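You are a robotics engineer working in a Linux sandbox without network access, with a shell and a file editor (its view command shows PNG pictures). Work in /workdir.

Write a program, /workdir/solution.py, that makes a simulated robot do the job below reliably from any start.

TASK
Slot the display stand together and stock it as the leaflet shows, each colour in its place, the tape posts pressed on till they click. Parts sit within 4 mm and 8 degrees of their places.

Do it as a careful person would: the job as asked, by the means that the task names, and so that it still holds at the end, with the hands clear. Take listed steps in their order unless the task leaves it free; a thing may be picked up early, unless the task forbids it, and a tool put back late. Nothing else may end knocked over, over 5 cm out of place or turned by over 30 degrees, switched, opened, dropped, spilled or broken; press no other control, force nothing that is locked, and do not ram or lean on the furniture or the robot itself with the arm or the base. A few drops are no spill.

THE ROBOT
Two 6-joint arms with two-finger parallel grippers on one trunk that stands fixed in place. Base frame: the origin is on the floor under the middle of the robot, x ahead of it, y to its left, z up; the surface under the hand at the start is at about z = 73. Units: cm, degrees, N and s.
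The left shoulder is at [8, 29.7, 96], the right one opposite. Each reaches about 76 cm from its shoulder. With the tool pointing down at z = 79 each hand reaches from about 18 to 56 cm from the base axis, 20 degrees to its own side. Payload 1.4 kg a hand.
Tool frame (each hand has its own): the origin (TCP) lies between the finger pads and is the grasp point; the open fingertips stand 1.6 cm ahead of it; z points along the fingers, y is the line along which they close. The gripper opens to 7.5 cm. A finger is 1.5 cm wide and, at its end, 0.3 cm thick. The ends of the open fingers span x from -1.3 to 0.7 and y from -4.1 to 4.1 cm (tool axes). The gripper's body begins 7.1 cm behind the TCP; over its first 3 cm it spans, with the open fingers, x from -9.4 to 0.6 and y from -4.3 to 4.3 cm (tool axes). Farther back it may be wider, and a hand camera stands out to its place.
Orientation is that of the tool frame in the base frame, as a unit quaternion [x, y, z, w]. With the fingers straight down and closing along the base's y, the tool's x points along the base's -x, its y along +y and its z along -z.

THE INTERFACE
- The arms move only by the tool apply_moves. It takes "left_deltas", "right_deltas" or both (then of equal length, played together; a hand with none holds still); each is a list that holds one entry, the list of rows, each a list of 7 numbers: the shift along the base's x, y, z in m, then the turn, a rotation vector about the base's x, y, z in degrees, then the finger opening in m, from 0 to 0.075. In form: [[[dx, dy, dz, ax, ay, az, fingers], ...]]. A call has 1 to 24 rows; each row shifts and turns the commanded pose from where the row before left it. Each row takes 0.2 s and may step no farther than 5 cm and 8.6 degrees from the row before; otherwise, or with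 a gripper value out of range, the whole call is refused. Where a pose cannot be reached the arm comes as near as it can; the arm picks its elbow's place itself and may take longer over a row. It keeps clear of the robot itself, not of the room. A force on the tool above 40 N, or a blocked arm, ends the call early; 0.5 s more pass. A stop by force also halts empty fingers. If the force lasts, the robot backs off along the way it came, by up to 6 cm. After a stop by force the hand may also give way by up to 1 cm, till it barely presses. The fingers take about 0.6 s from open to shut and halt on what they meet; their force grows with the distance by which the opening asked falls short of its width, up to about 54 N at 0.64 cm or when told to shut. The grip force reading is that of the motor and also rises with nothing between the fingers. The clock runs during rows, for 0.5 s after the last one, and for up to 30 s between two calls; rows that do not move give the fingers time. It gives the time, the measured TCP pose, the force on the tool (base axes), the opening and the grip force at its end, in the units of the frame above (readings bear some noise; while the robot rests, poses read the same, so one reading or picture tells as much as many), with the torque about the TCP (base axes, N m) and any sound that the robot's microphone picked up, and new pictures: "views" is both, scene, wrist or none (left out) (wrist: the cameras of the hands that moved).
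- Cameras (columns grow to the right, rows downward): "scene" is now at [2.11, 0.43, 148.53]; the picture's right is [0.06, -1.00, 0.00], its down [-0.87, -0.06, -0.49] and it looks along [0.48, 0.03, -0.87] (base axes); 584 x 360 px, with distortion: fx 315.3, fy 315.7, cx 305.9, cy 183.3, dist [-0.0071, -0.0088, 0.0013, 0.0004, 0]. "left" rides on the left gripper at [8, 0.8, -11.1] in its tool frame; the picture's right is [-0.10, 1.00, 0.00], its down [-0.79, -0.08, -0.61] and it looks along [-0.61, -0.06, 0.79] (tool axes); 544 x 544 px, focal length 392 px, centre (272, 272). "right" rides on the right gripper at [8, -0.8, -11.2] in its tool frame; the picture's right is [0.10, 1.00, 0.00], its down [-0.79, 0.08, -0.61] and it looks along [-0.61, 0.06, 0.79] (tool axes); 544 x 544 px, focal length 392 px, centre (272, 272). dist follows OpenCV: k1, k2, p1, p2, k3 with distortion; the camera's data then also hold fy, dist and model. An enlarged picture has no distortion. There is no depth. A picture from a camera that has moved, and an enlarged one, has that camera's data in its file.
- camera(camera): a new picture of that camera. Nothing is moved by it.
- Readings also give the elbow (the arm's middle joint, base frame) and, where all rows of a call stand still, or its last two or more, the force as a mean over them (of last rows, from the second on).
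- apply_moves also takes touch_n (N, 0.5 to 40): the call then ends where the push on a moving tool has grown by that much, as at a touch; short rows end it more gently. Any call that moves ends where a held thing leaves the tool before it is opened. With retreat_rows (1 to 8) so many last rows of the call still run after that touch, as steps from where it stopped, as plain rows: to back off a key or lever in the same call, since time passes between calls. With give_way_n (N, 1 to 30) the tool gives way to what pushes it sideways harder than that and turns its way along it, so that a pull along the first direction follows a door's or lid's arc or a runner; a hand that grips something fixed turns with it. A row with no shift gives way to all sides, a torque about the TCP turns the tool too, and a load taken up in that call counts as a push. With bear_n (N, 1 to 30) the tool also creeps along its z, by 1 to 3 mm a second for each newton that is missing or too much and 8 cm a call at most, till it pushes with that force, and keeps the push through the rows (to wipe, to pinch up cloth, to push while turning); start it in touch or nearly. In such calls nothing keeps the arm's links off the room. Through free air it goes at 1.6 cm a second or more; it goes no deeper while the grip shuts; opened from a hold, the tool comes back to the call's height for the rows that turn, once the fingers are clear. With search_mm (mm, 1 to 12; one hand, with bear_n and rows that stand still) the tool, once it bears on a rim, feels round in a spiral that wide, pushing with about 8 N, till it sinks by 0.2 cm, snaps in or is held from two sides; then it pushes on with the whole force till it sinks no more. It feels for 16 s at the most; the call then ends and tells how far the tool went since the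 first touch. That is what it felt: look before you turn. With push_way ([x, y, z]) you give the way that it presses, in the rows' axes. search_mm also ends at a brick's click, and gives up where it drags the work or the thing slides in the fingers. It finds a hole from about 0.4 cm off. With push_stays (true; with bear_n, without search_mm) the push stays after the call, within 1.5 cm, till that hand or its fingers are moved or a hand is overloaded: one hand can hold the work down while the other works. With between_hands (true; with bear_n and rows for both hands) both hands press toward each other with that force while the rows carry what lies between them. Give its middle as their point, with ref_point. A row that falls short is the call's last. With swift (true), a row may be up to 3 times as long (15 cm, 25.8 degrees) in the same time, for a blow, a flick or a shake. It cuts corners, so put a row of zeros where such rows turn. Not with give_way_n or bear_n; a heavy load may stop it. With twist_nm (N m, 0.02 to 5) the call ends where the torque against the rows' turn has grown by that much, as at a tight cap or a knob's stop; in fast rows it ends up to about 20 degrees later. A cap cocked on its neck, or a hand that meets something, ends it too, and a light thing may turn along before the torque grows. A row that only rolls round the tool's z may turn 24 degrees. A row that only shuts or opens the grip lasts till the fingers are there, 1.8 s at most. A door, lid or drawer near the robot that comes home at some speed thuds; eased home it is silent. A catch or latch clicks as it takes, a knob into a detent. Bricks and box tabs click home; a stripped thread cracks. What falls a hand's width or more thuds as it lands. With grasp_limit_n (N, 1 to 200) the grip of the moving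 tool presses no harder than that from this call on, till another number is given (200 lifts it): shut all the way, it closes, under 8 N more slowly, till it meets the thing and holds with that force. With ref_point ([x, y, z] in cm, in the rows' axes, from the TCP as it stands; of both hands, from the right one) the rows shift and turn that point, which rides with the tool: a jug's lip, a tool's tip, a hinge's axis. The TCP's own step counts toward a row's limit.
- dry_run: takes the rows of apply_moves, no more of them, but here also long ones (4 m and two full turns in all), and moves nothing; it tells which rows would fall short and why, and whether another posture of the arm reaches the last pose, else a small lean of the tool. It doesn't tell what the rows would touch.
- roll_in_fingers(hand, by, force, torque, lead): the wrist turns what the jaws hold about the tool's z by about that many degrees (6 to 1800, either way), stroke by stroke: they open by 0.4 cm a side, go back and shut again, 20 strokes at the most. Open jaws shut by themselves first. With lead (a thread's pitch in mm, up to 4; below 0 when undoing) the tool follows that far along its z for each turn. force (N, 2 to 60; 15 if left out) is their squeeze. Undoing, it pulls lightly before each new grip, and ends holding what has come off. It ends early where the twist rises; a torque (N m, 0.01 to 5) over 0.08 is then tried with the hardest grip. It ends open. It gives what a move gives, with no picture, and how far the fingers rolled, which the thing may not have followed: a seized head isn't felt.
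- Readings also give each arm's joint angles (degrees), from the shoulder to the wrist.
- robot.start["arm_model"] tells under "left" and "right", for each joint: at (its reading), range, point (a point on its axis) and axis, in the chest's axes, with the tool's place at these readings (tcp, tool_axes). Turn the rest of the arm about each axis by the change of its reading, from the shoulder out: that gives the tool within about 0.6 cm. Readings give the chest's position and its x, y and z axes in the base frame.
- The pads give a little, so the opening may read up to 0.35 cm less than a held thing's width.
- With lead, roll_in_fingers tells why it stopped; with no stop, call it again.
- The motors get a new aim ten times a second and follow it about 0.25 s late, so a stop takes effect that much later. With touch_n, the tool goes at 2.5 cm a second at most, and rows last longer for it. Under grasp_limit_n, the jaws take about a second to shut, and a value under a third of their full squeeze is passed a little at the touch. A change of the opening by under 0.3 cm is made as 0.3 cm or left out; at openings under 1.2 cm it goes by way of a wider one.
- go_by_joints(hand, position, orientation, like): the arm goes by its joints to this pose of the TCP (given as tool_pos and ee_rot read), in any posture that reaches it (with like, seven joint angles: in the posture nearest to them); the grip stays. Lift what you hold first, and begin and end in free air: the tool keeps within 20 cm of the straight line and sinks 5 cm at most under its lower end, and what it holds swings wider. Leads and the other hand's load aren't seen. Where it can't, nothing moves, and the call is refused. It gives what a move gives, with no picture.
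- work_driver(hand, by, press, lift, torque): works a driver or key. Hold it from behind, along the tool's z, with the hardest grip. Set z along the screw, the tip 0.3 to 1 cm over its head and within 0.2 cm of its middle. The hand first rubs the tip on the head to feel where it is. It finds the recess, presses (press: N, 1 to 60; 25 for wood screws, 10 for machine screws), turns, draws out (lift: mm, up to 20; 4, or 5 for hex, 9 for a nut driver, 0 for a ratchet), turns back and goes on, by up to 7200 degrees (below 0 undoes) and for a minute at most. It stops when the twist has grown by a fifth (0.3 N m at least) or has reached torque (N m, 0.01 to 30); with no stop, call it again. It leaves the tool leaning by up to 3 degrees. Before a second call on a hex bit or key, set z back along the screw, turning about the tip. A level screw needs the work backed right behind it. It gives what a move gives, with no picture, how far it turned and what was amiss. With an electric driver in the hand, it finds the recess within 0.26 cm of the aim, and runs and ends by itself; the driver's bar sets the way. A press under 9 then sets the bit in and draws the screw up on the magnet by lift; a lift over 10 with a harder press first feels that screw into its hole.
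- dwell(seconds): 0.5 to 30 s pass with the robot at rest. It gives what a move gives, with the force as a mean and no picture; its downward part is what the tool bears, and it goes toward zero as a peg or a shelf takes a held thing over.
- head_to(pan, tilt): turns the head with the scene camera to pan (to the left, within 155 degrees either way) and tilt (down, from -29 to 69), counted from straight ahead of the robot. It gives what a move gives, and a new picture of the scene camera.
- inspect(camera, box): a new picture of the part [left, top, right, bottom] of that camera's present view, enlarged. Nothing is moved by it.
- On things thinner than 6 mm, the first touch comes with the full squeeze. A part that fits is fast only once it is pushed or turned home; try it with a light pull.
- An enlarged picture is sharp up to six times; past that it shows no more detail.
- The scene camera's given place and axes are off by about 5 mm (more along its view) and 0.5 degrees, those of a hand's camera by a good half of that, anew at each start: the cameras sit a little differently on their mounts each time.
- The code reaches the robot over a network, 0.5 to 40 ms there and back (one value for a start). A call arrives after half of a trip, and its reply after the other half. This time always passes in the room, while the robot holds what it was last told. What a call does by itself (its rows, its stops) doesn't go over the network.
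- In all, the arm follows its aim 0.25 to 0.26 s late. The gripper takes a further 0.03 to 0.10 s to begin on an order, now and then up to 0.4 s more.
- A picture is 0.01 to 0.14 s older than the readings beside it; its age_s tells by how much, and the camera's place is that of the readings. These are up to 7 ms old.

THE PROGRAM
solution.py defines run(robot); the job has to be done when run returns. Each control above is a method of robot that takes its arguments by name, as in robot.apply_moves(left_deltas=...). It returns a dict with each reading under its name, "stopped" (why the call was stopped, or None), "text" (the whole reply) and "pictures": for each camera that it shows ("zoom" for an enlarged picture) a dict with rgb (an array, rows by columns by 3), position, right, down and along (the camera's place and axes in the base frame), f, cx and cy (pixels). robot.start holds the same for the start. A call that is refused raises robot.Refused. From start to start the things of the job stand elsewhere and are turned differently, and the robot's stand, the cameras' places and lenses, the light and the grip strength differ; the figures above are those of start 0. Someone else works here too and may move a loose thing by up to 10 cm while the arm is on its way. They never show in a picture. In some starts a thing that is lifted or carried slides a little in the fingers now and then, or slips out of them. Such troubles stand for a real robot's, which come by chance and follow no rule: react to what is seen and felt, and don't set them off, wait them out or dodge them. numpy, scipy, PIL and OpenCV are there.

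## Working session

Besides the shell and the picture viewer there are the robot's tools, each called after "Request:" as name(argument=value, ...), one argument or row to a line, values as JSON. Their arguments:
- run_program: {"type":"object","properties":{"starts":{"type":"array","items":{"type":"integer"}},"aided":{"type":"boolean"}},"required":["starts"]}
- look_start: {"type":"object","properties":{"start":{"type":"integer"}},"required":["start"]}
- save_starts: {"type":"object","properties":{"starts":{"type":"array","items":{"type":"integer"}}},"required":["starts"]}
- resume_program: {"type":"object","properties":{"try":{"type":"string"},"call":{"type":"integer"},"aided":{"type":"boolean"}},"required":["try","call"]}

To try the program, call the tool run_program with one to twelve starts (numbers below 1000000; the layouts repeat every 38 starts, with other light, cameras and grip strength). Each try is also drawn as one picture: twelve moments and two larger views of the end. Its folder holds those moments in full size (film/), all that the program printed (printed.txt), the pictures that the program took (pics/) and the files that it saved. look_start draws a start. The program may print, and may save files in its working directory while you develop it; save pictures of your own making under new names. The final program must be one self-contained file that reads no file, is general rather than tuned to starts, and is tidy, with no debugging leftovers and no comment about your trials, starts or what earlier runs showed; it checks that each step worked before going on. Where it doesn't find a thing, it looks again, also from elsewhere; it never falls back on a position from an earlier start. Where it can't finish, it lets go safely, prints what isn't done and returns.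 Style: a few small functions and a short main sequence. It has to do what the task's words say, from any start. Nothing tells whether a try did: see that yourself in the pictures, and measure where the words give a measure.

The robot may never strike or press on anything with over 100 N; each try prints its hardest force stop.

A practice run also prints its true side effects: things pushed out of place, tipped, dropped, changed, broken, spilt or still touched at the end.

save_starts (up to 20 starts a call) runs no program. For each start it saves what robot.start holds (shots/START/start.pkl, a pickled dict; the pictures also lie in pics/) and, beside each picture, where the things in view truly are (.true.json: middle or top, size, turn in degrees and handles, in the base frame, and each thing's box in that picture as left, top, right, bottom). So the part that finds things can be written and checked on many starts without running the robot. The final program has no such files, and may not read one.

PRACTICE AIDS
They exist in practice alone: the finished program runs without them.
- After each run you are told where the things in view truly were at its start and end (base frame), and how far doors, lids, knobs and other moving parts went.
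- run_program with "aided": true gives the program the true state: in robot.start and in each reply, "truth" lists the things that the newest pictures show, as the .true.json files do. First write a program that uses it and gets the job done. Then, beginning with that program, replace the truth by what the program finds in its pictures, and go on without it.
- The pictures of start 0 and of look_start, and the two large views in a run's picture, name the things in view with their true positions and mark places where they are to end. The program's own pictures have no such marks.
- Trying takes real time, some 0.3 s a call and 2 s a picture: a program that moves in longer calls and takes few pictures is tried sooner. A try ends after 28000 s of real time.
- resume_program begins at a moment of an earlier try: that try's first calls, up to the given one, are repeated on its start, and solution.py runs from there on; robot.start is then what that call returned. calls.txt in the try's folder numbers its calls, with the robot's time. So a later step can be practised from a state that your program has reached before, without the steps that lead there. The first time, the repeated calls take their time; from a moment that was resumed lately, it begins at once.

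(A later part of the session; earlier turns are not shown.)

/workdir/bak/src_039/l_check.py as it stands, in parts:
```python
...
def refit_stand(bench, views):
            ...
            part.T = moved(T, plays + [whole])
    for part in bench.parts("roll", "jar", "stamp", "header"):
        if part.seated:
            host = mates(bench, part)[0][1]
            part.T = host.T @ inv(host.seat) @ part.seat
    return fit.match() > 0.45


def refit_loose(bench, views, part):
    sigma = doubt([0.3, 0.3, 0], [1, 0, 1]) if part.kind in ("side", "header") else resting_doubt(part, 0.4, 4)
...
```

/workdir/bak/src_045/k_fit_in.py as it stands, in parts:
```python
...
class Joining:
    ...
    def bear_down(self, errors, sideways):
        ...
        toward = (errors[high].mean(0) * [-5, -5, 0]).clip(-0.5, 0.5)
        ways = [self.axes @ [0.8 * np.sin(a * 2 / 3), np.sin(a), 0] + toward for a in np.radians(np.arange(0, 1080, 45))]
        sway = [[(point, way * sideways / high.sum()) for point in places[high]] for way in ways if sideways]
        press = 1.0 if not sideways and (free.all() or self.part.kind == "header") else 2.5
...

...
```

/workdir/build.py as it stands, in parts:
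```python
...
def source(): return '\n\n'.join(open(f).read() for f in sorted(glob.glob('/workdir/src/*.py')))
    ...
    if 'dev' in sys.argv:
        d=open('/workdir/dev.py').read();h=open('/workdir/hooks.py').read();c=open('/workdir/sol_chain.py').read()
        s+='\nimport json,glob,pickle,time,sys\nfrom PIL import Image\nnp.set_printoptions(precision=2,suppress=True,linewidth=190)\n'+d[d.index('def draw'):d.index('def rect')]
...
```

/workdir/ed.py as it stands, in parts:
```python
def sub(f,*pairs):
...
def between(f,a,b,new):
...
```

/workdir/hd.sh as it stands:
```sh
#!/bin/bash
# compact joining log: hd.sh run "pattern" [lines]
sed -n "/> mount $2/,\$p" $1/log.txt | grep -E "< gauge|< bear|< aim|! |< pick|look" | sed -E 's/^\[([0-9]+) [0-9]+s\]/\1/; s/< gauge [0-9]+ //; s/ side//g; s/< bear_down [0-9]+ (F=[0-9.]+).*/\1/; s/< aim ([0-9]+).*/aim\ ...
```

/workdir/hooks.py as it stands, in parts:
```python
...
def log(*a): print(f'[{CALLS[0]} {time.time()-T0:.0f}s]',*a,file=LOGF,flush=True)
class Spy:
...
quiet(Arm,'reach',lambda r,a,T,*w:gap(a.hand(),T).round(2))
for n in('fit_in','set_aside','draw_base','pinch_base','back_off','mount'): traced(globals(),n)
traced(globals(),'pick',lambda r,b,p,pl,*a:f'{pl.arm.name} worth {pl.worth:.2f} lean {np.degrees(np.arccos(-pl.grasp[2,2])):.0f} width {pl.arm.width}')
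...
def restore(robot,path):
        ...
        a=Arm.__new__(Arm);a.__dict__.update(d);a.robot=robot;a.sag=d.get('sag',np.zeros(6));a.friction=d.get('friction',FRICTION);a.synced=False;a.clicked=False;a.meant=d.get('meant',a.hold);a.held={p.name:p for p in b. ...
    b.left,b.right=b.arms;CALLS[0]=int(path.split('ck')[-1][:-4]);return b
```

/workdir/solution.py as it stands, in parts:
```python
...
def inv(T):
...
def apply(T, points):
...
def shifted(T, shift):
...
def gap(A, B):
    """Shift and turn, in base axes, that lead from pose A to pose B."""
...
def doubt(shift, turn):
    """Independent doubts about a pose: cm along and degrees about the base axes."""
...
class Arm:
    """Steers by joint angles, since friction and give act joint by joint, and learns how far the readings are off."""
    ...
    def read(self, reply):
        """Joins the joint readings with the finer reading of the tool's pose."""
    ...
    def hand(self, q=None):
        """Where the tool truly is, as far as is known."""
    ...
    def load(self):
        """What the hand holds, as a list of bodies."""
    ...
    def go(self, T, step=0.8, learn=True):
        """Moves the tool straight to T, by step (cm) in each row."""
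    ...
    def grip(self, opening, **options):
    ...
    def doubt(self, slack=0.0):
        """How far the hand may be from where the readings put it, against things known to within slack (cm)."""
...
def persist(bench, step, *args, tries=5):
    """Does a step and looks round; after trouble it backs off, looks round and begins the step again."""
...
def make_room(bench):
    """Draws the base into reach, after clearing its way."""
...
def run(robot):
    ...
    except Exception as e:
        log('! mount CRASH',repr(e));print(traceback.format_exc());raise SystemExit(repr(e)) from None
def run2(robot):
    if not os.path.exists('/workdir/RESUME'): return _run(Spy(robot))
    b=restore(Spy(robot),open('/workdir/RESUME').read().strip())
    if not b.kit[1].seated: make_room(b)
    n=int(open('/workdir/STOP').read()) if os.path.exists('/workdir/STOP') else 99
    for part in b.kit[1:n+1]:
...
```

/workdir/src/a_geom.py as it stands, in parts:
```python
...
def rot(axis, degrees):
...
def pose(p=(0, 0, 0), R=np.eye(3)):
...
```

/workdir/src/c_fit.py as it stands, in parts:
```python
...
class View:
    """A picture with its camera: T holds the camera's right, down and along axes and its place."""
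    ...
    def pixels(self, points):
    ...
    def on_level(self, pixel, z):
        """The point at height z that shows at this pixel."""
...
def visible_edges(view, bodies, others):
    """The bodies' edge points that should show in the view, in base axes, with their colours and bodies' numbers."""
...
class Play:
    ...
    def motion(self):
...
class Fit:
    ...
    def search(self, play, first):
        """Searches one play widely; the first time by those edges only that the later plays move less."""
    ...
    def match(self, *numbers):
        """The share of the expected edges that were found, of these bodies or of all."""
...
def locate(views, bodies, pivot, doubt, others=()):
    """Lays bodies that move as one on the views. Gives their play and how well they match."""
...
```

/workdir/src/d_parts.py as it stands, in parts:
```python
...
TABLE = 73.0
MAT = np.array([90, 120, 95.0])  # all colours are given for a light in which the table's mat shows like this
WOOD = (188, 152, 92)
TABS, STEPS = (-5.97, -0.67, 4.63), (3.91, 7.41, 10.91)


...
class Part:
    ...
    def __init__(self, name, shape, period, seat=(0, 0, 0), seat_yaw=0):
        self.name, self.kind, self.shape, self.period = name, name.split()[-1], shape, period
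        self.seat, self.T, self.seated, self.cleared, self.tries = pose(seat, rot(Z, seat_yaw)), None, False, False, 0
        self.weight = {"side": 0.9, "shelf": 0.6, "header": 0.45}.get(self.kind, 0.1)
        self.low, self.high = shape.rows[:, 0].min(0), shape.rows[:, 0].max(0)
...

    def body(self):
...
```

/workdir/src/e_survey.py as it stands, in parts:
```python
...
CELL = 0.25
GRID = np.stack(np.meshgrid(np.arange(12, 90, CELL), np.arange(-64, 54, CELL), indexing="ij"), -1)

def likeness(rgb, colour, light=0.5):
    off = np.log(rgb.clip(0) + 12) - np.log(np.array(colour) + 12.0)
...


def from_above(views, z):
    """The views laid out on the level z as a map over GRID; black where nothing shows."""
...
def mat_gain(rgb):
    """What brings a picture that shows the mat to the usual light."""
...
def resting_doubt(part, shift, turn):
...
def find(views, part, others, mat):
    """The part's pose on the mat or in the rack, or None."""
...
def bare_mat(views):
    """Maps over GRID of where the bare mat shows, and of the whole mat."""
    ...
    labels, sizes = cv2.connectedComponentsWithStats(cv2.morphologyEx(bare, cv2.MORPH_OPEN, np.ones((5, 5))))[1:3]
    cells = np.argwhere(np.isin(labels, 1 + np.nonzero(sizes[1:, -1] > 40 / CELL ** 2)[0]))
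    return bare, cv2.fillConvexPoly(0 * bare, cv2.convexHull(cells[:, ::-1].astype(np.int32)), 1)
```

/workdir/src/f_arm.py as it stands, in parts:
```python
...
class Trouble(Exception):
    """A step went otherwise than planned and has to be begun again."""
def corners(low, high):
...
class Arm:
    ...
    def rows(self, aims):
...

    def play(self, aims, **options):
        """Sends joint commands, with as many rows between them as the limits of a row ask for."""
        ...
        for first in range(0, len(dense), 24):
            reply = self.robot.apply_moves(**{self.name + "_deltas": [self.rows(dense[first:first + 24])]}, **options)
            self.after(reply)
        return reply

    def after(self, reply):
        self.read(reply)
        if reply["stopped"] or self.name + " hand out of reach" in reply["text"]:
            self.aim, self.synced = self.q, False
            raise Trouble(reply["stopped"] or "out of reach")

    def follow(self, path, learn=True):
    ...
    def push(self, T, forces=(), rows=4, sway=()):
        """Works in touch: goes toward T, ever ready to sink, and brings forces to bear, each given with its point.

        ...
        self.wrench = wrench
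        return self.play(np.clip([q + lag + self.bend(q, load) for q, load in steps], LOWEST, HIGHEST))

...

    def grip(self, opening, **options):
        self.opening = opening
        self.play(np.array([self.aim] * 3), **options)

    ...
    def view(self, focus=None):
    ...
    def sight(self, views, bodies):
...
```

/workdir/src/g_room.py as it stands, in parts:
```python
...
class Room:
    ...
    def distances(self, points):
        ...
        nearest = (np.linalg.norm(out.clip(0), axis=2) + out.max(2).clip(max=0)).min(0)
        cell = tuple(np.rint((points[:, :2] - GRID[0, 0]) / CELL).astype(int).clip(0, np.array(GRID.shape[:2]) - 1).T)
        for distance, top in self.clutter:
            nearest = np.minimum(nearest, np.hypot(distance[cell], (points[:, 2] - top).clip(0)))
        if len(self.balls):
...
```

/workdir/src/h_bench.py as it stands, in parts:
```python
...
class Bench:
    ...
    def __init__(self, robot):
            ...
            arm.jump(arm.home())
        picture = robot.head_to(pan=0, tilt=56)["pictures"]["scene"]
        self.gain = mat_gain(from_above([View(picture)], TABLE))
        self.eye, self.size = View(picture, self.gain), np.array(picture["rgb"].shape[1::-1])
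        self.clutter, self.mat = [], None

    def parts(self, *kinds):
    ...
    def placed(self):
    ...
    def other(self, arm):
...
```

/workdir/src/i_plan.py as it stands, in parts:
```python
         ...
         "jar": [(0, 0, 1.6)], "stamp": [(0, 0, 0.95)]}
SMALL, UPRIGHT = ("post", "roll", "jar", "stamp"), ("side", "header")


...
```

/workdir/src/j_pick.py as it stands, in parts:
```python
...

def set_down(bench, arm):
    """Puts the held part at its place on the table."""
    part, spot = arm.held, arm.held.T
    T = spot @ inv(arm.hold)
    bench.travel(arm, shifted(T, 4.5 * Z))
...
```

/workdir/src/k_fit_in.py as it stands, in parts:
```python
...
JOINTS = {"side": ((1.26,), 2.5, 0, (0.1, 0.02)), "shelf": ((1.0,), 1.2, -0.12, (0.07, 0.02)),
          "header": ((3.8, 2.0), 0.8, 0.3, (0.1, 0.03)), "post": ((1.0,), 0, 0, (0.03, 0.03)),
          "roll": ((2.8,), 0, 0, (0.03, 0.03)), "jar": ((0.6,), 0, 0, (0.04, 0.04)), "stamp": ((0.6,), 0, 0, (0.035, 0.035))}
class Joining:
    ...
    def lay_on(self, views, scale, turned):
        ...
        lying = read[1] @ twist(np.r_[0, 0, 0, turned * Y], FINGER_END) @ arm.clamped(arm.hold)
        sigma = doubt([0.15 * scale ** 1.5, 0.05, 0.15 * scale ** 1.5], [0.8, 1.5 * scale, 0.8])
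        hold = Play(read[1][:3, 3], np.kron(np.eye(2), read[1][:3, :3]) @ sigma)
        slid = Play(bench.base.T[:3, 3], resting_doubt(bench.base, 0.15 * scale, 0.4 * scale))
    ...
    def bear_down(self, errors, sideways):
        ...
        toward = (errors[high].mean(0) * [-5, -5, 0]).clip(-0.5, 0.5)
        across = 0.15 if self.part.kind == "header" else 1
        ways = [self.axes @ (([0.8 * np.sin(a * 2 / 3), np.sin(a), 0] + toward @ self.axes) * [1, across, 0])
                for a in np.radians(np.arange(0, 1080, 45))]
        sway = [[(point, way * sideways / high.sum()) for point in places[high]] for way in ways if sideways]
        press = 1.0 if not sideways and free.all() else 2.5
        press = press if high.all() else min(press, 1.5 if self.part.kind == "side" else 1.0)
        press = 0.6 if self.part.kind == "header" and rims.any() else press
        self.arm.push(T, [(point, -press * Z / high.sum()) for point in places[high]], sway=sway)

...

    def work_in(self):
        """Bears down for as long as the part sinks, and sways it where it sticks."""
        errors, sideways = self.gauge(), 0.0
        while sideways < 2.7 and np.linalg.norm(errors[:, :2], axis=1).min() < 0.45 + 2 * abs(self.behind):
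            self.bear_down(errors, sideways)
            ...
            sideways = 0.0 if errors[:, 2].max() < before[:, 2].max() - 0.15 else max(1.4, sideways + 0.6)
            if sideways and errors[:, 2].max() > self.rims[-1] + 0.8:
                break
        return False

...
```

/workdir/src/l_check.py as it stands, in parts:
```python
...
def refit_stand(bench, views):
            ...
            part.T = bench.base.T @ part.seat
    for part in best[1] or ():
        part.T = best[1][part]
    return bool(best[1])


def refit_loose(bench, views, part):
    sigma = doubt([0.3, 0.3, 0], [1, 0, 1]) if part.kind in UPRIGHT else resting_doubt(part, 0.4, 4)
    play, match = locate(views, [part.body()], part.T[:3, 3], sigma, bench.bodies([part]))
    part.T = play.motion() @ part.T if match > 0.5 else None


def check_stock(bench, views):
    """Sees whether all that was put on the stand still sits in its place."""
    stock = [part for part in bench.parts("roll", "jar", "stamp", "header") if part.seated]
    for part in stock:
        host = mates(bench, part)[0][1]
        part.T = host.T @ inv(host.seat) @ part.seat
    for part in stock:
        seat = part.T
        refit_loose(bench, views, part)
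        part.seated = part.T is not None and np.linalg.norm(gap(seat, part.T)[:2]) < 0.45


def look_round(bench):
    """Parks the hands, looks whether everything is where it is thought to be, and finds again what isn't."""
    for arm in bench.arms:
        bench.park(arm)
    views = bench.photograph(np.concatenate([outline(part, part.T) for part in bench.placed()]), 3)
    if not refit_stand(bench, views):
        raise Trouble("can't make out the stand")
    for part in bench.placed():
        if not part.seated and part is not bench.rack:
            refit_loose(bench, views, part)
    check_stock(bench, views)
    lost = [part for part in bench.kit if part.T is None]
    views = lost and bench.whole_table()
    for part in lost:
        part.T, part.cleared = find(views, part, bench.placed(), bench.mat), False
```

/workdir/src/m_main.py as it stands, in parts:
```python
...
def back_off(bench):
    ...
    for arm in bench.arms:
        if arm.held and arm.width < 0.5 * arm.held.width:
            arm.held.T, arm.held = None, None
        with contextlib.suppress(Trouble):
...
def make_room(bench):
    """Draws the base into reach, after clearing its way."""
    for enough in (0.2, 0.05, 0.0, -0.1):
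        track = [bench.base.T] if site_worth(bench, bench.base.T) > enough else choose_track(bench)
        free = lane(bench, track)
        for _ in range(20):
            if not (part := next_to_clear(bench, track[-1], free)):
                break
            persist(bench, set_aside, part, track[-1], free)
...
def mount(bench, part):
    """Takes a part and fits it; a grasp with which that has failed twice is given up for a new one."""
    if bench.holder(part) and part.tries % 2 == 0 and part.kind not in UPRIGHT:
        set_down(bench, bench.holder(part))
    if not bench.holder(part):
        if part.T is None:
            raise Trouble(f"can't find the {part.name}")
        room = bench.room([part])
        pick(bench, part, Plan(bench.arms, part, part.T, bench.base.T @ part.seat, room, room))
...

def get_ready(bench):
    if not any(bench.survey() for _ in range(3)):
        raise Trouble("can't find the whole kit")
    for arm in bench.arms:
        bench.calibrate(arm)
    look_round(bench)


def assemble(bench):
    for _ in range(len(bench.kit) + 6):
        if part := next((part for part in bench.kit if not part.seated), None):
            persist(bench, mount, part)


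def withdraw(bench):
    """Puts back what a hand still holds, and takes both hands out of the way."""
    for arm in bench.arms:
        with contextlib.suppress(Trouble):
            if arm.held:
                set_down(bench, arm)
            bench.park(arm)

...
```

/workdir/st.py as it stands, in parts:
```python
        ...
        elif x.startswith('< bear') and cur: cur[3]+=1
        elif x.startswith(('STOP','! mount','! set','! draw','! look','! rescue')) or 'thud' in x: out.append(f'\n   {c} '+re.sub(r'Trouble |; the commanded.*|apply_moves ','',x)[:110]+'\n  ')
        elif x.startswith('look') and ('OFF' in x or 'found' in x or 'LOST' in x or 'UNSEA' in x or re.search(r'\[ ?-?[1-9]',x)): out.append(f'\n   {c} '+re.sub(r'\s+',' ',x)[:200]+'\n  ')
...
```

```bash
cd /workdir && cat ed.py
python3 - <<'EOF'
from ed import *
sub('k_fit_in.py','''        sigma = doubt([0.15 * scale ** 1.5, 0.05, 0.15 * scale ** 1.5], [0.8, 1.5 * scale, 0.8])
''','''        loose = max(0, arm.opening - self.part.width)
        slide, tip = 0.15 * scale ** 1.5 + 1.5 * loose, 0.8 + 5 * loose
        sigma = doubt([slide, 0.05 + loose / 2, slide], [tip, 1.5 * scale, tip])
''')
sub('k_fit_in.py','''        across = 0.15 if self.part.kind == "header" else 1
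        ways = [self.axes @ (([0.8 * np.sin(a * 2 / 3), np.sin(a), 0] + toward @ self.axes) * [1, across, 0])
                for a in np.radians(np.arange(0, 1080, 45))]
''','''        ways = [self.axes @ [0.8 * np.sin(a * 2 / 3), np.sin(a), 0] + toward for a in np.radians(np.arange(0, 1080, 45))]
''')
sub('k_fit_in.py','''        press = 0.6 if self.part.kind == "header" and rims.any() else press
''','')
sub('k_fit_in.py','''    def work_in(self):
        """Bears down for as long as the part sinks, and sways it where it sticks."""
        errors, sideways = self.gauge(), 0.0
''','''    def nudge_in(self, errors):
        """Loosens the grip and nudges the header to and fro, till its own weight takes it down the uprights' slots."""
        arm, along, seat = self.arm, self.axes[:, 0], self.bench.base.T @ self.part.seat
        middle = shifted(seat, self.targets().mean(0) - apply(seat, self.points).mean(0) + self.rims[-1] * Z) @ inv(arm.hold)
        way = -np.sign(gap(middle, arm.hand())[:3] @ along)
        arm.grip(self.part.width + 0.4)
        for reach in (0.4, 0.55, 0.7, 0.7):
            for share in (1, -1, 0):
                arm.go(shifted(middle, way * share * reach * along), 0.1, learn=False)
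            arm.hold = inv(arm.hand()) @ shifted(seat, errors[:, 2].mean() / 2 * Z)
            errors = self.gauge()
            if errors[:, 2].max() < 0.25:
                break
        if errors[:, 2].min() < self.rims[-1] - 0.3:
            return True
        arm.grip(0)
        return False

    def work_in(self):
        """Bears down for as long as the part sinks, and sways it where it sticks."""
        errors, sideways = self.gauge(), 0.0
        if self.part.kind == "header":
            return errors[:, 2].max() < self.rims[-1] + 0.8 and self.nudge_in(errors)
''')
sub('k_fit_in.py','''            if sideways and errors[:, 2].max() > self.rims[-1] + 0.8:
                break
''','')
EOF
cat > sol_chain.py <<'EOF'
exec(compile(open('/workdir/hooks.py').read(),'hooks','exec'))
_run=run
def run(robot):
    try: run2(robot)
    except Exception as e:
        log('! mount CRASH',repr(e));print(traceback.format_exc());raise SystemExit(repr(e)) from None
def run2(robot):
    if os.path.exists('/workdir/PATCH'): exec(open('/workdir/PATCH').read(),globals())
    if not os.path.exists('/workdir/RESUME'): return _run(Spy(robot))
    q=np.r_[np.delete(robot.start['left_joint angles'],2),np.delete(robot.start['right_joint angles'],2)]
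    path=min(open('/workdir/RESUME').read().split(),key=lambda p:abs(np.concatenate([a['q'] for a in pickle.load(open(p,'rb'))['arms']])-q).sum())
    log('resume',path);b=restore(Spy(robot),path)
    if os.path.exists('/workdir/DO'): return exec(open('/workdir/DO').read(),globals(),dict(b=b))
    if not b.kit[1].seated: make_room(b)
    n=int(open('/workdir/STOP').read()) if os.path.exists('/workdir/STOP') else 99
    for part in b.kit[1:n+1]:
        if not part.seated: persist(b,mount,part)
EOF
cat >> hooks.py <<'EOF'
_go=Arm.go
def go_(a,T,step=0.8,learn=True):
    _go(a,T,step,learn)
    if step==0.1: log('< aim nudge',gap(T,a.hand()).round(2),'w',a.width)
Arm.go=go_
EOF
cp sol_chain.py solution.py; echo /workdir/runs/047_start26/ck1032.pkl /workdir/runs/047_start28/ck1005.pkl /workdir/runs/047_start35/ck1056.pkl /workdir/runs/047_start36/ck1047.pkl > RESUME; ls $(cat RESUME); python3 -c "exec(open('dev.py').read())"
```

```text
def sub(f,*pairs):
    f='/workdir/'+f;s=open(f).read()
    for a,b in zip(pairs[::2],pairs[1::2]):
        assert a in s,(f,a[:70])
        s=s.replace(a,b)
    open(f,'w').write(s)
def between(f,a,b,new):
    f='/workdir/'+f;s=open(f).read();i=s.index(a);j=s.index(b,i+1) if b else len(s);open(f,'w').write(s[:i]+new+s[j:])
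/workdir/runs/047_start26/ck1032.pkl
/workdir/runs/047_start28/ck1005.pkl
/workdir/runs/047_start35/ck1056.pkl
/workdir/runs/047_start36/ck1047.pkl
Traceback (most recent call last):
  File "<stdin>", line 2, in <module>
  File "/workdir/ed.py", line 2, in sub
    f='/workdir/'+f;s=open(f).read()
                      ~~~~^^^
FileNotFoundError: [Errno 2] No such file or directory: '/workdir/k_fit_in.py'
```

```bash
cd /workdir && sed -i "s#f='/workdir/'+f;#f='/workdir/'+('src/' if f[1]=='_' else '')+f;#" ed.py && python3 - <<'EOF'
from ed import *
sub('k_fit_in.py','''        sigma = doubt([0.15 * scale ** 1.5, 0.05, 0.15 * scale ** 1.5], [0.8, 1.5 * scale, 0.8])
''','''        loose = max(0, arm.opening - self.part.width)
        slide, tip = 0.15 * scale ** 1.5 + 1.5 * loose, 0.8 + 5 * loose
        sigma = doubt([slide, 0.05 + loose / 2, slide], [tip, 1.5 * scale, tip])
''')
sub('k_fit_in.py','''        across = 0.15 if self.part.kind == "header" else 1
        ways = [self.axes @ (([0.8 * np.sin(a * 2 / 3), np.sin(a), 0] + toward @ self.axes) * [1, across, 0])
                for a in np.radians(np.arange(0, 1080, 45))]
''','''        ways = [self.axes @ [0.8 * np.sin(a * 2 / 3), np.sin(a), 0] + toward for a in np.radians(np.arange(0, 1080, 45))]
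''')
sub('k_fit_in.py','''        press = 0.6 if self.part.kind == "header" and rims.any() else press
''','')
sub('k_fit_in.py','''    def work_in(self):
        """Bears down for as long as the part sinks, and sways it where it sticks."""
        errors, sideways = self.gauge(), 0.0
''','''    def nudge_in(self, errors):
        """Loosens the grip and nudges the header to and fro, till its own weight takes it down the uprights' slots."""
        arm, along, seat = self.arm, self.axes[:, 0], self.bench.base.T @ self.part.seat
        middle = shifted(seat, self.targets().mean(0) - apply(seat, self.points).mean(0) + self.rims[-1] * Z) @ inv(arm.hold)
        way = -np.sign(gap(middle, arm.hand())[:3] @ along)
        arm.grip(self.part.width + 0.4)
        for reach in (0.4, 0.55, 0.7, 0.7):
            for share in (1, -1, 0):
                arm.go(shifted(middle, way * share * reach * along), 0.1, learn=False)
            arm.hold = inv(arm.hand()) @ shifted(seat, errors[:, 2].mean() / 2 * Z)
            errors = self.gauge()
            if errors[:, 2].max() < 0.25:
                break
        if errors[:, 2].min() < self.rims[-1] - 0.3:
            return True
        arm.grip(0)
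        return False

    def work_in(self):
        """Bears down for as long as the part sinks, and sways it where it sticks."""
        errors, sideways = self.gauge(), 0.0
        if self.part.kind == "header":
            return errors[:, 2].max() < self.rims[-1] + 0.8 and self.nudge_in(errors)
''')
sub('k_fit_in.py','''            if sideways and errors[:, 2].max() > self.rims[-1] + 0.8:
                break
''','')
EOF
sed -i 's/s\/< aim (\[0-9\]+).\*\/aim\\1\//s\/< aim nudge\/n\/; s\/< aim ([0-9]+).*\/aim\\1\//' hd.sh; cat hd.sh | tail -1 | cut -c1-260; python3 -c "exec(open('dev.py').read())"
```

```text
sed -n "/> mount $2/,\$p" $1/log.txt | grep -E "< gauge|< bear|< aim|! |< pick|look" | sed -E 's/^\[([0-9]+) [0-9]+s\]/\1/; s/< gauge [0-9]+ //; s/ side//g; s/< bear_down [0-9]+ (F=[0-9.]+).*/\1/; s/< aim nudge/n/; s/< aim ([0-9]+).*/aim\1/' | tr -s ' ' | sed 
```

Request:
resume_program(
  try="047_start26",
  call=1032,
)

```text
start 26: the program ran to its end; ended at 1885 s after 62 calls; force stops 0; side effects: none; picture: runs/048_start26/film.png
truly, at the start (base frame, cm): stand base middle [56.5, -5.5, 73.9], turned -90.0 degrees; stepped side middle [62.4, 25.4, 83.5], turned -95.0 degrees; stepped side middle [61.9, 20.5, 83.5], turned -95.0 degrees; header sign middle [60.9, 15.5, 76.4], turned -5.0 degrees; stand shelf middle [56.2, -31.0, 73.5], turned 0.0 degrees; stand shelf middle [56.2, -39.0, 73.5], turned 0.0 degrees; stand shelf middle [56.2, -23.0, 74.0], turned 0.0 degrees; washi tape roll middle [39.4, -23.4, 73.7], turned -12.0 degrees; flower stamp middle [42.0, -1.7, 74.2], turned -136.0 degrees; washi tape roll middle [40.6, -35.0, 73.7], turned -170.0 degrees; flower stamp middle [36.2, 25.0, 74.2], turned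 -41.0 degrees; washi tape roll middle [40.5, -12.5, 73.7], turned -122.0 degrees; flower stamp middle [37.1, 9.8, 74.2], turned 137.0 degrees; glitter jar middle [34.7, 16.6, 74.9], turned 47.0 degrees; glitter jar middle [45.9, 19.2, 74.9], turned -112.0 degrees; glitter jar middle [35.1, -4.8, 74.9], turned 87.0 degrees
truly, at the end (base frame, cm): stand base middle [41.1, -5.7, 73.9], turned -91.0 degrees; stepped side middle [41.9, 3.8, 83.5], turned -91.0 degrees; stepped side middle [41.5, -15.2, 83.5], turned -91.0 degrees; header sign middle [49.6, -5.9, 92.5], turned -91.0 degrees; stand shelf middle [35.1, -5.6, 78.0], turned 89.0 degrees; stand shelf middle [40.5, -5.7, 81.5], turned 89.0 degrees; stand shelf middle [45.8, -5.7, 85.5], turned 89.0 degrees; washi tape roll middle [45.9, -0.2, 86.2], turned -28.0 degrees; flower stamp middle [35.2, 0.1, 79.1], turned -1.0 degrees; washi tape roll middle [45.8, -5.8, 86.2], turned -140.0 degrees; flower stamp middle [35.2, -5.6, 79.1], turned -90.0 degrees; washi tape roll middle [45.6, -11.4, 86.2], turned 57.0 degrees; flower stamp middle [35.1, -11.1, 79.1], turned 178.0 degrees; glitter jar middle [40.6, 1.0, 83.3], turned 148.0 degrees; glitter jar middle [40.6, -3.4, 83.3], turned -23.0 degrees; glitter jar middle [40.5, -7.9, 83.3], turned -19.0 degrees
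```

```bash
cd /workdir; ./hd.sh runs/048_start26 header
```

```text
1037 fit2 look_at .0s m=.81 m0=.81 n=54 [.33 -.04 -.02 . . .08]
1041 < pick left worth .83 lean 60 width .5
1050 #3 m.82 [[.33,.26,5.71],[.46,.28,5.8]] rot [-.1 -.7 .4] slid [. -.2 -. ] right[-. -.1 -.1] left[. -.1 -.1]
1056 aim2 #4 m.80 [[.16,-.21,4.38],[.1,-.18,4.66]] rot [-.7 -.2 -.1] slid [. -.3 -.1] right[-.1 -.1 -.2] left[-. -.1 -.2]
1067 aim6 #5 m.83 [[.22,-.01,2.06],[.32,.01,2.05]] rot [-.1 2.5 .2] slid [. -.2 .2] right[. -. -.1] left[-. -. -.]
1069 n [.07 -.15 -.05 -.77 .11 -.5 ] w 1.01
1070 n [-.04 -.01 .27 -.59 .03 -.54] w 1.01
1071 n [-.01 -.21 .12 -.56 .15 -.79] w 1.01
1074 #6 m.77 [[-.18,-.1,.2],[.34,.07,1.98]] rot [-5.8 1.1 1. ] slid [2.2 -.5 -5.1] right[-. -3.2 . ] left[-. -3.5 .7]
1075 n [.36 .01 .21 -.64 -.6 -.45] w 1.01
1076 n [-.04 .12 .26 -.27 .39 -.14] w 1.01
1077 n [.17 -.08 -.05 -.3 .41 -.4 ] w 1.01
1080 #7 m.83 [[-.02,-.07,.03],[.35,.06,1.95]] rot [-5.8 .6 .8] slid [2.3 -.5 -5.3] right[-. -3.2 -.2] left[. -3.2 .1]
1081 n [.37 -.07 .03 -.42 -.89 -.27] w 1.01
1082 n [-.07 .02 .26 -.09 -.76 -.29] w 1.01
1083 n [-.03 -.09 -.23 .05 -. -.33] w 1.01
1086 #8 m.83 [[.04,-.05,-.01],[.14,-.03,-.01]] rot [.1 -.6 .1] slid [1.6 .6 .2] right[-. .1 -.2] left[. . -.1]
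1094 look 3s stock .11
```

```bash
cd /workdir && python3 - <<'EOF'
import glob,re
import numpy as np
for d in sorted(glob.glob('runs/04[2357]_start*')):
    cur=None;first=False;out=[]
    for l in open(d+'/log.txt'):
        m=re.match(r'\[(\d+) ',l)
        if '> pick' in l: cur=l.split('> pick')[1].strip();first=True
        if '< gauge' in l and first and 'slid' in l:
            first=False;v=np.array(re.search(r'slid \[(.*?)\]',l)[1].split(),float)
            if abs(v[:2]).max()>0.55 or abs(v[2])>4: out.append(f'{cur}@{m[1]}{v}')
        if 'leaves' in l or 'left the' in l or 'slip' in l or ('STOP' in l and 'blocked' not in l and 'force' not in l): out.append(l.strip()[:120])
    print(d[5:],*out)
EOF
```

```text
042_start4
042_start7
043_start10
043_start11 gold jar@732[0.8 0.2 0.9] header@985[-0.2 -0.2  8. ]
043_start12 [1132 1459s] STOP apply_moves stopped in row 10 (left hand): the held thing left the tool; the commanded pose is now the [1132 1459s] ! pick Trouble stopped in row 10 (left hand): the held thing left the tool; the commanded pose is now the m [1132 1459s] ! mount Trouble stopped in row 10 (left hand): the held thing left the tool; the commanded pose is now the 
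043_start13 right side@190[0.2 0.8 6.4]
043_start15 left side@226[0.1 0.5 6.6]
043_start16
043_start6 [461 594s] STOP apply_moves stopped in row 7 (right hand): the held thing left the tool; the commanded pose is now the m [461 594s] ! fit_in Trouble stopped in row 7 (right hand): the held thing left the tool; the commanded pose is now the m [461 594s] ! mount Trouble stopped in row 7 (right hand): the held thing left the tool; the commanded pose is now the me
043_start9
045_start17 blue jar@843[-1.1 -0.2 -1. ]
045_start18
045_start20 teal stamp@1040[-0.1  0.6  2.3]
045_start23 right post@575[1.  0.3 1.3] header@1102[ 0.3 -0.6 -0.1]
045_start24
045_start25
045_start26 gold jar@825[-1.5 -0.4 -1.4]
045_start28
045_start31
045_start33 gold jar@870[0.9 0.  1.6]
045_start35
045_start36
047_start10
047_start18
047_start25
047_start26
047_start28
047_start33
047_start35
047_start36
```

```bash
cd /workdir && python3 - <<'EOF'
from ed import *
between('k_fit_in.py','    def nudge_in(','    def work_in(','''    def nudge_in(self, errors):
        """Loosens the grip and nudges the header to and fro, till its own weight takes it down the uprights' slots."""
        arm, along, seat, way = self.arm, self.axes[:, 0], self.bench.base.T @ self.part.seat, 1
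        middle = shifted(seat, self.targets().mean(0) - apply(seat, self.points).mean(0) + self.rims[-1] * Z) @ inv(arm.hold)
        arm.grip(self.part.width + 0.4)
        for count in range(12):
            high = errors[:, 2].argmax()
            off = (apply(arm.hand() @ arm.hold, self.points[high] + 1.8 * Z) - self.targets()[high]) @ along
            way = -np.sign(off) if abs(off) > 0.12 else -way
            arm.go(shifted(middle, way * min(0.5 + 0.08 * count, 0.95) * along), 0.1, learn=False)
            arm.go(middle, 0.1, learn=False)
            arm.hold = inv(arm.hand()) @ shifted(seat, errors[:, 2].mean() / 2 * Z)
            errors = self.gauge()
            if errors[:, 2].max() < 0.25:
                break
            if count > 4 and errors[:, 2].min() > self.rims[-1] - 0.3:
                arm.grip(0)
                return False
        return True

''')
sub('k_fit_in.py','"header": ((3.8, 2.0), 0.8, 0.3, (0.1, 0.03))','"header": ((3.8, 2.0), 0.8, 0.05, (0.07, 0.03))')
sub('f_arm.py','''            reply = self.robot.apply_moves(**{self.name + "_deltas": [self.rows(dense[first:first + 24])]}, **options)
            self.after(reply)
        return reply

    def after(self, reply):
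        self.read(reply)
        if reply["stopped"] or self.name + " hand out of reach" in reply["text"]:
            self.aim, self.synced = self.q, False
            raise Trouble(reply["stopped"] or "out of reach")
''','''            try:
                reply = self.robot.apply_moves(**{self.name + "_deltas": [self.rows(dense[first:first + 24])]})
                self.read(reply)
                stop = reply["stopped"] or self.name + " hand out of reach" in reply["text"] and "out of reach"
            except self.robot.Refused as refusal:
                stop = str(refusal)
            if stop:
                self.aim, self.synced = self.q, False
                raise Trouble(stop)
''','def play(self, aims, **options):','def play(self, aims):','''    def grip(self, opening, **options):
        self.opening = opening
        self.play(np.array([self.aim] * 3), **options)''','''    def grip(self, opening):
        self.opening = opening
        self.play(np.array([self.aim] * 3))''','        return self.play(np.clip([q + lag','        self.play(np.clip([q + lag')
EOF
grep -n "grip(" src/*.py | grep "=" ; grep -n "\.push(" src/*.py
```

```text
src/j_pick.py:48:        arm.push(arm.hand(), rows=3)
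src/j_pick.py:61:    arm.push(shifted(T, -0.2 * Z), [(spot[:3, 3], -1.5 * Z)])
src/j_pick.py:86:        arm.push(T, [(apply(T, tip), -1.5 * Z)])
src/j_pick.py:106:        arm.push(arm.hand())
src/k_fit_in.py:151:        self.arm.push(T, [(point, -press * Z / high.sum()) for point in places[high]], sway=sway)
src/k_fit_in.py:158:                        self.arm.push(self.arm.hand(), [(self.places()[0], -force * Z)])
```

```bash
cd /workdir && python3 - <<'EOF'
from ed import *
# --- survey: only the base is a must; the rest is sought later
between('h_bench.py','    def survey(self):','    def travel(','''    def survey(self, tilt):
        """Turns the head to the table and finds the base, on which the camera is levelled."""
        picture = self.robot.head_to(pan=0, tilt=tilt)["pictures"]["scene"]
        self.gain = mat_gain(from_above([View(picture)], TABLE))
        self.eye, self.size = View(picture, self.gain), np.array(picture["rgb"].shape[1::-1])
        views = self.whole_table()
        self.base.T = find(views, self.base, [], bare_mat(views)[1])
        if self.base.T is not None:
            self.level(views)
            self.base.seated, self.mat = True, bare_mat(views)[1]
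            self.find_lost(views)
            self.map_clutter(views)
        return self.base.seated

    def lost(self):
        return [part for part in self.kit if part.T is None]

    def find_lost(self, views):
        for part in self.parts("shelf", "header") + self.parts("side") + self.parts(*SMALL)[::-1]:
            if part.T is None:
                part.T, part.cleared = self.find_in_rack(views, part), False
            if part.T is None and part.kind != "side":
                part.T = find(views, part, self.placed(), self.mat)
            if part is self.header and part.T is not None and self.rack.T is None:
                self.rack.T = part.T @ pose((0.4, 5, -0.6))
        self.kit[1:3], self.kit[6:9] = self.kit[1:3], self.kit[6:9]

    def find_in_rack(self, views, part):
        for y in (-5, 0, 5) if part.kind in UPRIGHT and self.rack.T is not None else ():
            T = self.rack.T @ pose((-0.4, y, 0.6))
            if all(np.linalg.norm(other.T[:3, 3] - T[:3, 3]) > 4 for other in self.placed() if other.kind in UPRIGHT):
                for along in (0.5, 2):
                    sigma = np.kron(np.eye(2), T[:3, :3]) @ doubt([along, 0.3, 0], [1, 0, 0.5])
                    play, match = locate(views, [(part.shape, T)], T[:3, 3], sigma, self.bodies())
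                    if match > 0.45:
                        return play.motion() @ T
        return None

    def map_clutter(self, views):
        """Maps what covers the mat without belonging to the kit: low things, and the leaflet at the back."""
        strange = cv2.erode(self.mat, np.ones((5, 5))) * (1 - bare_mat(views)[0])
        for part in self.placed():
            shade = [self.eye.on_level(pixel, TABLE)[:2] for pixel in
                     self.eye.pixels(apply(part.T, corners(part.low - 0.4, part.high + 0.4)))]
            cv2.fillConvexPoly(strange, cv2.convexHull(((shade - GRID[0, 0]) / CELL)[:, ::-1].astype(np.int32)), 0)
        strange = cv2.morphologyEx(strange, cv2.MORPH_OPEN, np.ones((5, 5)))
        self.back = self.back or self.base.T[0, 3] + 10
        self.clutter = [(CELL * cv2.distanceTransform(1 - cells, cv2.DIST_L2, 5), top)
                        for cells, top in ((strange, TABLE + 10.5), (strange * (GRID[..., 0] > self.back), TABLE + 32))]

''')
EOF
sed -n 1,20p src/h_bench.py >/dev/null; grep -n "rack" src/*.py | grep -v "track" | cut -c1-160
```

```text
src/e_survey.py:62:    """The part's pose on the mat or in the rack, or None."""
src/h_bench.py:9:        self.rack = Part("rack", block_shape((105, 120, 112), 9, 7.5, 0, 3), 180)
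src/h_bench.py:23:        return [part for part in self.kit + [self.rack] if part.T is not None and not self.holder(part)]
src/h_bench.py:92:                part.T, part.cleared = self.find_in_rack(views, part), False
src/h_bench.py:95:            if part is self.header and part.T is not None and self.rack.T is None:
src/h_bench.py:96:                self.rack.T = part.T @ pose((0.4, 5, -0.6))
src/h_bench.py:99:    def find_in_rack(self, views, part):
src/h_bench.py:100:        for y in (-5, 0, 5) if part.kind in UPRIGHT and self.rack.T is not None else ():
src/h_bench.py:101:            T = self.rack.T @ pose((-0.4, y, 0.6))
src/i_plan.py:54:    bodies += [other.body() for other in bench.kit[number + 1:] + [bench.rack]
src/l_check.py:49:        if not part.seated and part is not bench.rack:
```

```bash
cd /workdir && python3 - <<'EOF'
from ed import *
sub('h_bench.py','''        self.kit[1:3], self.kit[6:9] = self.kit[1:3], self.kit[6:9]
''','','''            self.base.seated, self.mat = True, bare_mat(views)[1]
            self.find_lost(views)
''','''            self.base.seated, self.mat, self.back = True, bare_mat(views)[1], self.base.T[0, 3] + 10
            self.find_lost(views)
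            posts = [post for post in self.parts("post") if post.T is not None]
            for post, T in zip(posts, sorted((post.T for post in posts), key=lambda T: -T[1, 3])):
                post.T = T
''','''        self.back = self.back or self.base.T[0, 3] + 10
''','','''        picture = robot.head_to(pan=0, tilt=56)["pictures"]["scene"]
        self.gain = mat_gain(from_above([View(picture)], TABLE))
        self.eye, self.size = View(picture, self.gain), np.array(picture["rgb"].shape[1::-1])
        self.clutter, self.mat = [], None
''','''        self.eye = self.gain = self.size = self.mat = self.back = None
        self.clutter = []
''')
sub('d_parts.py','''self.seat, self.T, self.seated, self.cleared, self.tries = pose(seat, rot(Z, seat_yaw)), None, False, False, 0
''','''self.seat, self.T = pose(seat, rot(Z, seat_yaw)), None
        self.seated, self.cleared, self.sought, self.tries, self.presses = False, False, False, 0, 0
''','''WOOD = (188, 152, 92)
''','''WOOD = (188, 152, 92)
SMALL, UPRIGHT = ("post", "roll", "jar", "stamp"), ("side", "header")
''')
sub('i_plan.py','''SMALL, UPRIGHT = ("post", "roll", "jar", "stamp"), ("side", "header")
''','')
sub('j_pick.py','''def set_down(bench, arm):
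    """Puts the held part at its place on the table."""
    part, spot = arm.held, arm.held.T
''','''def free_place(bench, arm):
    """The place for the held part, or the nearest free one if that has been taken."""
    part, room = arm.held, bench.room()
    filled = np.stack(np.meshgrid(*np.linspace(0.7 * part.low, 0.7 * part.high, 9).T), -1).reshape(-1, 3)
    if part.kind in UPRIGHT or room.distances(apply(part.T, np.r_[filled, part.shape.rows[:, 0]])).min() > 0.2:
        return part.T
    for shift in sorted(itertools.product(range(-14, 15, 2), range(-14, 15, 2), [0]), key=np.linalg.norm):
        T = shifted(part.T, shift)
        points = apply(T, np.r_[filled, part.shape.rows[:, 0]])
        if bench.mat[cells(points)].all() and room.distances(points).min() > 1.5:
            if ease(arm, T @ inv(arm.hold), 3.5, part.width + 1.5, room) > 0.1:
                return T
    raise Trouble(f"no free spot for the {part.name}")


def set_down(bench, arm):
    """Puts the held part at its place on the table."""
    part, spot = arm.held, free_place(bench, arm)
''')
sub('g_room.py','''        cell = tuple(np.rint((points[:, :2] - GRID[0, 0]) / CELL).astype(int).clip(0, np.array(GRID.shape[:2]) - 1).T)
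''','','np.hypot(distance[cell], (points','np.hypot(distance[cells(points)], (points')
sub('e_survey.py','''def likeness(''','''def cells(points):
    return tuple(np.rint((points[:, :2] - GRID[0, 0]) / CELL).astype(int).clip(0, np.array(GRID.shape[:2]) - 1).T)


def likeness(''','''    cells = np.argwhere(np.isin''','''    covered = np.argwhere(np.isin''','cv2.convexHull(cells[:, ::-1]','cv2.convexHull(covered[:, ::-1]')
sub('h_bench.py','''cv2.distanceTransform(1 - cells, cv2.DIST_L2, 5), top)
                        for cells, top in''','''cv2.distanceTransform(1 - covered, cv2.DIST_L2, 5), top)
                        for covered, top in''')
between('l_check.py','def refit_loose(','','''def refit_loose(bench, views, part):
    """Follows a part that isn't hidden; its T becomes None if it is gone."""
    sigma = doubt([0.3, 0.3, 0], [1, 0, 1]) if part.kind in UPRIGHT else resting_doubt(part, 0.4, 4)
    sigma = doubt([0.08, 0.2, 0.3], [1, 0.5, 0.3]) if part is bench.header and part.seated else sigma
    if sum(len(visible_edges(view, [part.body()], bench.bodies([part]))) for view in views) >= 15:
        play, match = locate(views, [part.body()], part.T[:3, 3], sigma, bench.bodies([part]))
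        part.T = play.motion() @ part.T if match > 0.5 else None


def check_stock(bench, views):
    """Sees whether all that was put on the stand still sits in its place, and whether a lost part has dropped into its own."""
    stock = {part: mates(bench, part)[0][1] for part in bench.parts("roll", "jar", "stamp", "header") if part.seated or part.T is None}
    for part, host in stock.items():
        if host.seated:
            part.T, part.seated = host.T @ inv(host.seat) @ part.seat, True
    for part in stock:
        if part.seated:
            seat = part.T
            refit_loose(bench, views, part)
            part.seated = part.T is not None and np.linalg.norm(gap(seat, part.T)[:2]) < 0.45


def look_round(bench):
    """Parks the hands, looks whether everything is where it is thought to be, and finds again what isn't."""
    for arm in bench.arms:
        bench.park(arm)
    views = bench.photograph(np.concatenate([outline(part, part.T) for part in bench.placed()]), 3)
    if not refit_stand(bench, views):
        raise Trouble("can't make out the stand")
    for part in bench.placed():
        if not part.seated and part is not bench.rack:
            refit_loose(bench, views, part)
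    check_stock(bench, views)
    if bench.lost():
        views = bench.whole_table()
        bench.find_lost(views)
        bench.map_clutter(views)


def search(bench):
    """Looks for lost parts from elsewhere, with the hand cameras."""
    for arm, y, x in itertools.product(bench.arms, (10, 32), (40, 58)):
        if bench.lost() and not arm.held:
            with contextlib.suppress(Trouble):
                bench.park(bench.other(arm))
                bench.travel(arm, watching_pose(bench, arm, np.array([x, y * arm.side, TABLE]), 0))
                views = [arm.view()]
                arm.sight(views, bench.bodies())
                bench.find_lost(views)
    for arm in bench.arms:
        bench.park(arm)
    bench.map_clutter(bench.whole_table())
''')
open('/workdir/src/k_fit_in.py','a').write('''

PRESS_POINTS = {"side": [(TABS[0], 0, STEPS[0] + 1), (TABS[2], 0, STEPS[2] + 1)], "shelf": [(-9.5, 1.8, 1), (9.5, 1.8, 1)],
                "header": [(-8, 0, 5.6), (8, 0, 5.6)]}


def proud(bench, part):
    """How far a fitted part stands over its seat at its higher end, and the place to press there."""
    points = PRESS_POINTS.get(part.kind, [0 * Z])
    places = apply(part.T, points)
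    over = (places - apply(bench.base.T @ part.seat, points))[:, 2] * (part.kind in PRESS_POINTS)
    return over.max(), places[over.argmax()]


def press_home(bench, part):
    """Presses with the closed fingers on the end of a part that stands proud."""
    (over, place), room = proud(bench, part), bench.room()
    part.presses += 1
    options = [(ease(arm, T, 2, 0, room) - lean / 250, arm, T)
               for arm, azimuth, lean in itertools.product(bench.arms, range(-90, 91, 15), (10, 25, 40, 55))
               for T in [pose(place, rot(Z, azimuth)) @ grasp_at(1.5 * Z, lean)]]
    _, arm, T = max(options, key=lambda option: option[0])
    arm.grip(0)
    bench.travel(arm, T)
    arm.sight([arm.view()], bench.bodies())
    arm.reach(shifted(T, -Z))
    arm.push(shifted(T, -(1.5 + over) * Z), [(place, -4 * Z)], rows=8)
    arm.go(shifted(T, Z), 0.5, learn=False)
    arm.grip(3)
''')
sub('m_main.py','''        if arm.held and arm.width < 0.5 * arm.held.width:
''','''        if arm.held and (arm.opening > 0 or arm.width < 0.5 * arm.held.width):
''','''    if not bench.holder(part):
        if part.T is None:
            raise Trouble(f"can't find the {part.name}")
        room''','''    if not bench.holder(part):
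        room''','''    if bench.holder(part) and part.tries % 2''','''    if part.T is None:
        search(bench)
    part.sought = part.T is None
    if part.seated or part.sought:
        return
    if not all(host.seated for _, host in mates(bench, part)):
        raise Trouble(f"there is nothing to take the {part.name}")
    if bench.holder(part) and part.tries % 2''')
between('m_main.py','def get_ready(','def withdraw(','''def get_ready(bench):
    if not any(bench.survey(tilt) for tilt in (56, 52, 60)):
        raise Trouble("can't find the base")
    for arm in bench.arms:
        bench.calibrate(arm)
    look_round(bench)


def is_due(bench, part):
    if part.seated:
        return part.presses < 3 and proud(bench, part)[0] > 0.3
    return part.T is not None or not part.sought


def assemble(bench):
    for _ in range(len(bench.kit) + 12):
        if part := next((part for part in bench.kit if is_due(bench, part)), None):
            persist(bench, press_home if part.seated else mount, part)


''')
sub('m_main.py','''    for enough in (0.2, 0.05, 0.0, -0.1):
''','''    for enough in (0.2, 0.05, 0.0, -0.1):
        if bench.lost():
            search(bench)
        if any(part.kind not in SMALL for part in bench.lost()):
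            raise Trouble("can't find the whole kit")
''')
sub('hooks.py',"for n in('fit_in',","for n in('search','press_home','fit_in',","b.left,b.right=b.arms;","b.left,b.right=b.arms;b.back=getattr(b,'back',66);")
sub('sol_chain.py','''    for part in b.kit[1:n+1]:
        if not part.seated: persist(b,mount,part)''','''    for part in b.kit[n+1:]: part.sought,part.T=True,None
    if n<99: b.lost=lambda:[p for p in b.kit[:n+1] if p.T is None]
    assemble(b)''')
sub('st.py',"'! rescue')","'! rescue','> search','> press','! press')")
EOF
cat fake.py | head -40; python3 -m pyflakes src/*.py 2>/dev/null | grep -v undefined | head
```

```text
exec(open('dev.py').read())
class FakeArm:
    def __init__(s,side): s.side=side;s.held=None;s.name='left' if side>0 else 'right'
def fake(s,run='014'):
    b=Bench.__new__(Bench);b.kit=make_kit();b.base,b.header=b.kit[0],b.kit[-1]
    b.rack=Part("rack", block_shape((105, 120, 112), 9, 7.5, 0, 3), 180);b.arms=[FakeArm(1),FakeArm(-1)]
    pic=load(f'runs/{run}_start{s}/pics/003_scene.png');b.gain=mat_gain(from_above([View(pic)],TABLE));b.eye=View(pic,b.gain)
    vs=[View(load(f),b.gain) for f in sorted(glob.glob(f'runs/{run}_start{s}/pics/*zoom.png'))[:6 if run!='014' else 99]]
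    b.whole_table=lambda:vs;b.ok=b.survey();del b.whole_table;b.vs=vs
    return b
def lean(p): return round(np.degrees(np.arccos(-p.grasp[2,2])))
def topmap(b,S=None,moves=(),z=TABLE):
    im=from_above(b.vs,z).clip(0,255).astype(np.uint8)[::-1,::-1];im=cv2.resize(im,None,fx=1.35,fy=1.35)
    px=lambda p:tuple(int(v) for v in ((np.array(GRID.shape[:2])-1-(np.array(p)[:2]-GRID[0,0])/CELL)*1.35)[::-1])
    im[cv2.resize(b.clutter[0][0][::-1,::-1],im.shape[1::-1])<.1]//=2
    for p in b.placed():
        if p.kind in SMALL: cv2.circle(im,px(p.T[:3,3]),int(p.high[0]*5.4),(255,255,255),1)
        else: cv2.polylines(im,[np.array([px(q) for q in apply(p.T,corners(p.low,p.high)[[0,2,6,4]])])],True,(255,255,255),1)
    if S is not None: cv2.polylines(im,[np.array([px(q) for q in apply(S,corners(b.base.low,b.base.high)[[0,2,6,4]])])],True,(255,0,0),1)
    for a,c in moves: cv2.arrowedLine(im,px(a),px(c),(255,255,0),1,tipLength=.1)
    for x in range(20,90,10): cv2.putText(im,str(x),px((x,52)),0,.35,(255,255,255))
    for y in range(-60,51,10): cv2.putText(im,str(y),px((13,y)),0,.35,(255,255,255))
    return im
```

```bash
cd /workdir && python3 - <<'EOF'
from ed import *
sub('l_check.py','''def refit_loose(bench, views, part):
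    """Follows a part that isn't hidden; its T becomes None if it is gone."""''','''def refit_loose(bench, views, part, known=True):
    """Follows a part; its T becomes None if it doesn't show, unless it is known to lie where it can't be seen."""''',
'''    if sum(len(visible_edges(view''','''    if not known or sum(len(visible_edges(view''',
'''    stock = {part: mates(bench, part)[0][1] for part in bench.parts("roll", "jar", "stamp", "header") if part.seated or part.T is None}
    for part, host in stock.items():
        if host.seated:
            part.T, part.seated = host.T @ inv(host.seat) @ part.seat, True
    for part in stock:
        if part.seated:
            seat = part.T
            refit_loose(bench, views, part)
            part.seated = part.T is not None and np.linalg.norm(gap(seat, part.T)[:2]) < 0.45
''','''    for part in bench.parts("roll", "jar", "stamp", "header"):
        host, known = mates(bench, part)[0][1], part.seated
        if known or part.T is None and host.seated:
            seat = part.T = host.T @ inv(host.seat) @ part.seat
            part.seated = True
            refit_loose(bench, views, part, known)
            part.seated = part.T is not None and np.linalg.norm(gap(seat, part.T)[:2]) < 0.45
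''')
sub('l_check.py','''    for part in best[1] or ():
        part.T = best[1][part]
    return bool(best[1])''','''    for part in best[1] or ():
        part.T = best[1][part]
    for part in bench.parts("roll", "jar", "stamp", "header"):
        if part.seated:
            part.T = bench.base.T @ part.seat
    return bool(best[1])''')
EOF
cat > names.py <<'EOF'
import ast,builtins,build
t=ast.parse(build.source());defined=set(dir(builtins))
for n in ast.walk(t):
    if isinstance(n,(ast.FunctionDef,ast.ClassDef)): defined.add(n.name)
    if isinstance(n,ast.Name) and not isinstance(n.ctx,ast.Load): defined.add(n.id)
    if isinstance(n,ast.arg): defined.add(n.arg)
    if isinstance(n,ast.alias): defined.add(n.asname or n.name)
    if isinstance(n,ast.ExceptHandler): defined.add(n.name)
used={n.id for n in ast.walk(t) if isinstance(n,ast.Name) and isinstance(n.ctx,ast.Load)}|{n.attr for n in ast.walk(t) if isinstance(n,ast.Attribute)}
print('undefined',{n.id for n in ast.walk(t) if isinstance(n,ast.Name)}-defined)
print('unused',{n.name for n in ast.walk(t) if isinstance(n,(ast.FunctionDef,ast.ClassDef))}-used-{'run','__init__'})
print('long',[i+1 for i,l in enumerate(build.source().split('\n')) if len(l)>135])
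EOF
python3 names.py; cp sol_chain.py solution.py; cat > DO <<'EOF'
assemble(b)
press_home(b,b.header);look_round(b)
press_home(b,b.kit[4]);look_round(b)
b.kit[-2].T=None;b.kit[-2].seated=False;look_round(b)
b.kit[-2].T=None;b.kit[-2].seated=False;search(b);look_round(b)
log([p.name for p in b.kit if not p.seated])
EOF
```

```text
undefined set()
unused {'wrap', 'tilt_of'}
long [1230, 1288]
```

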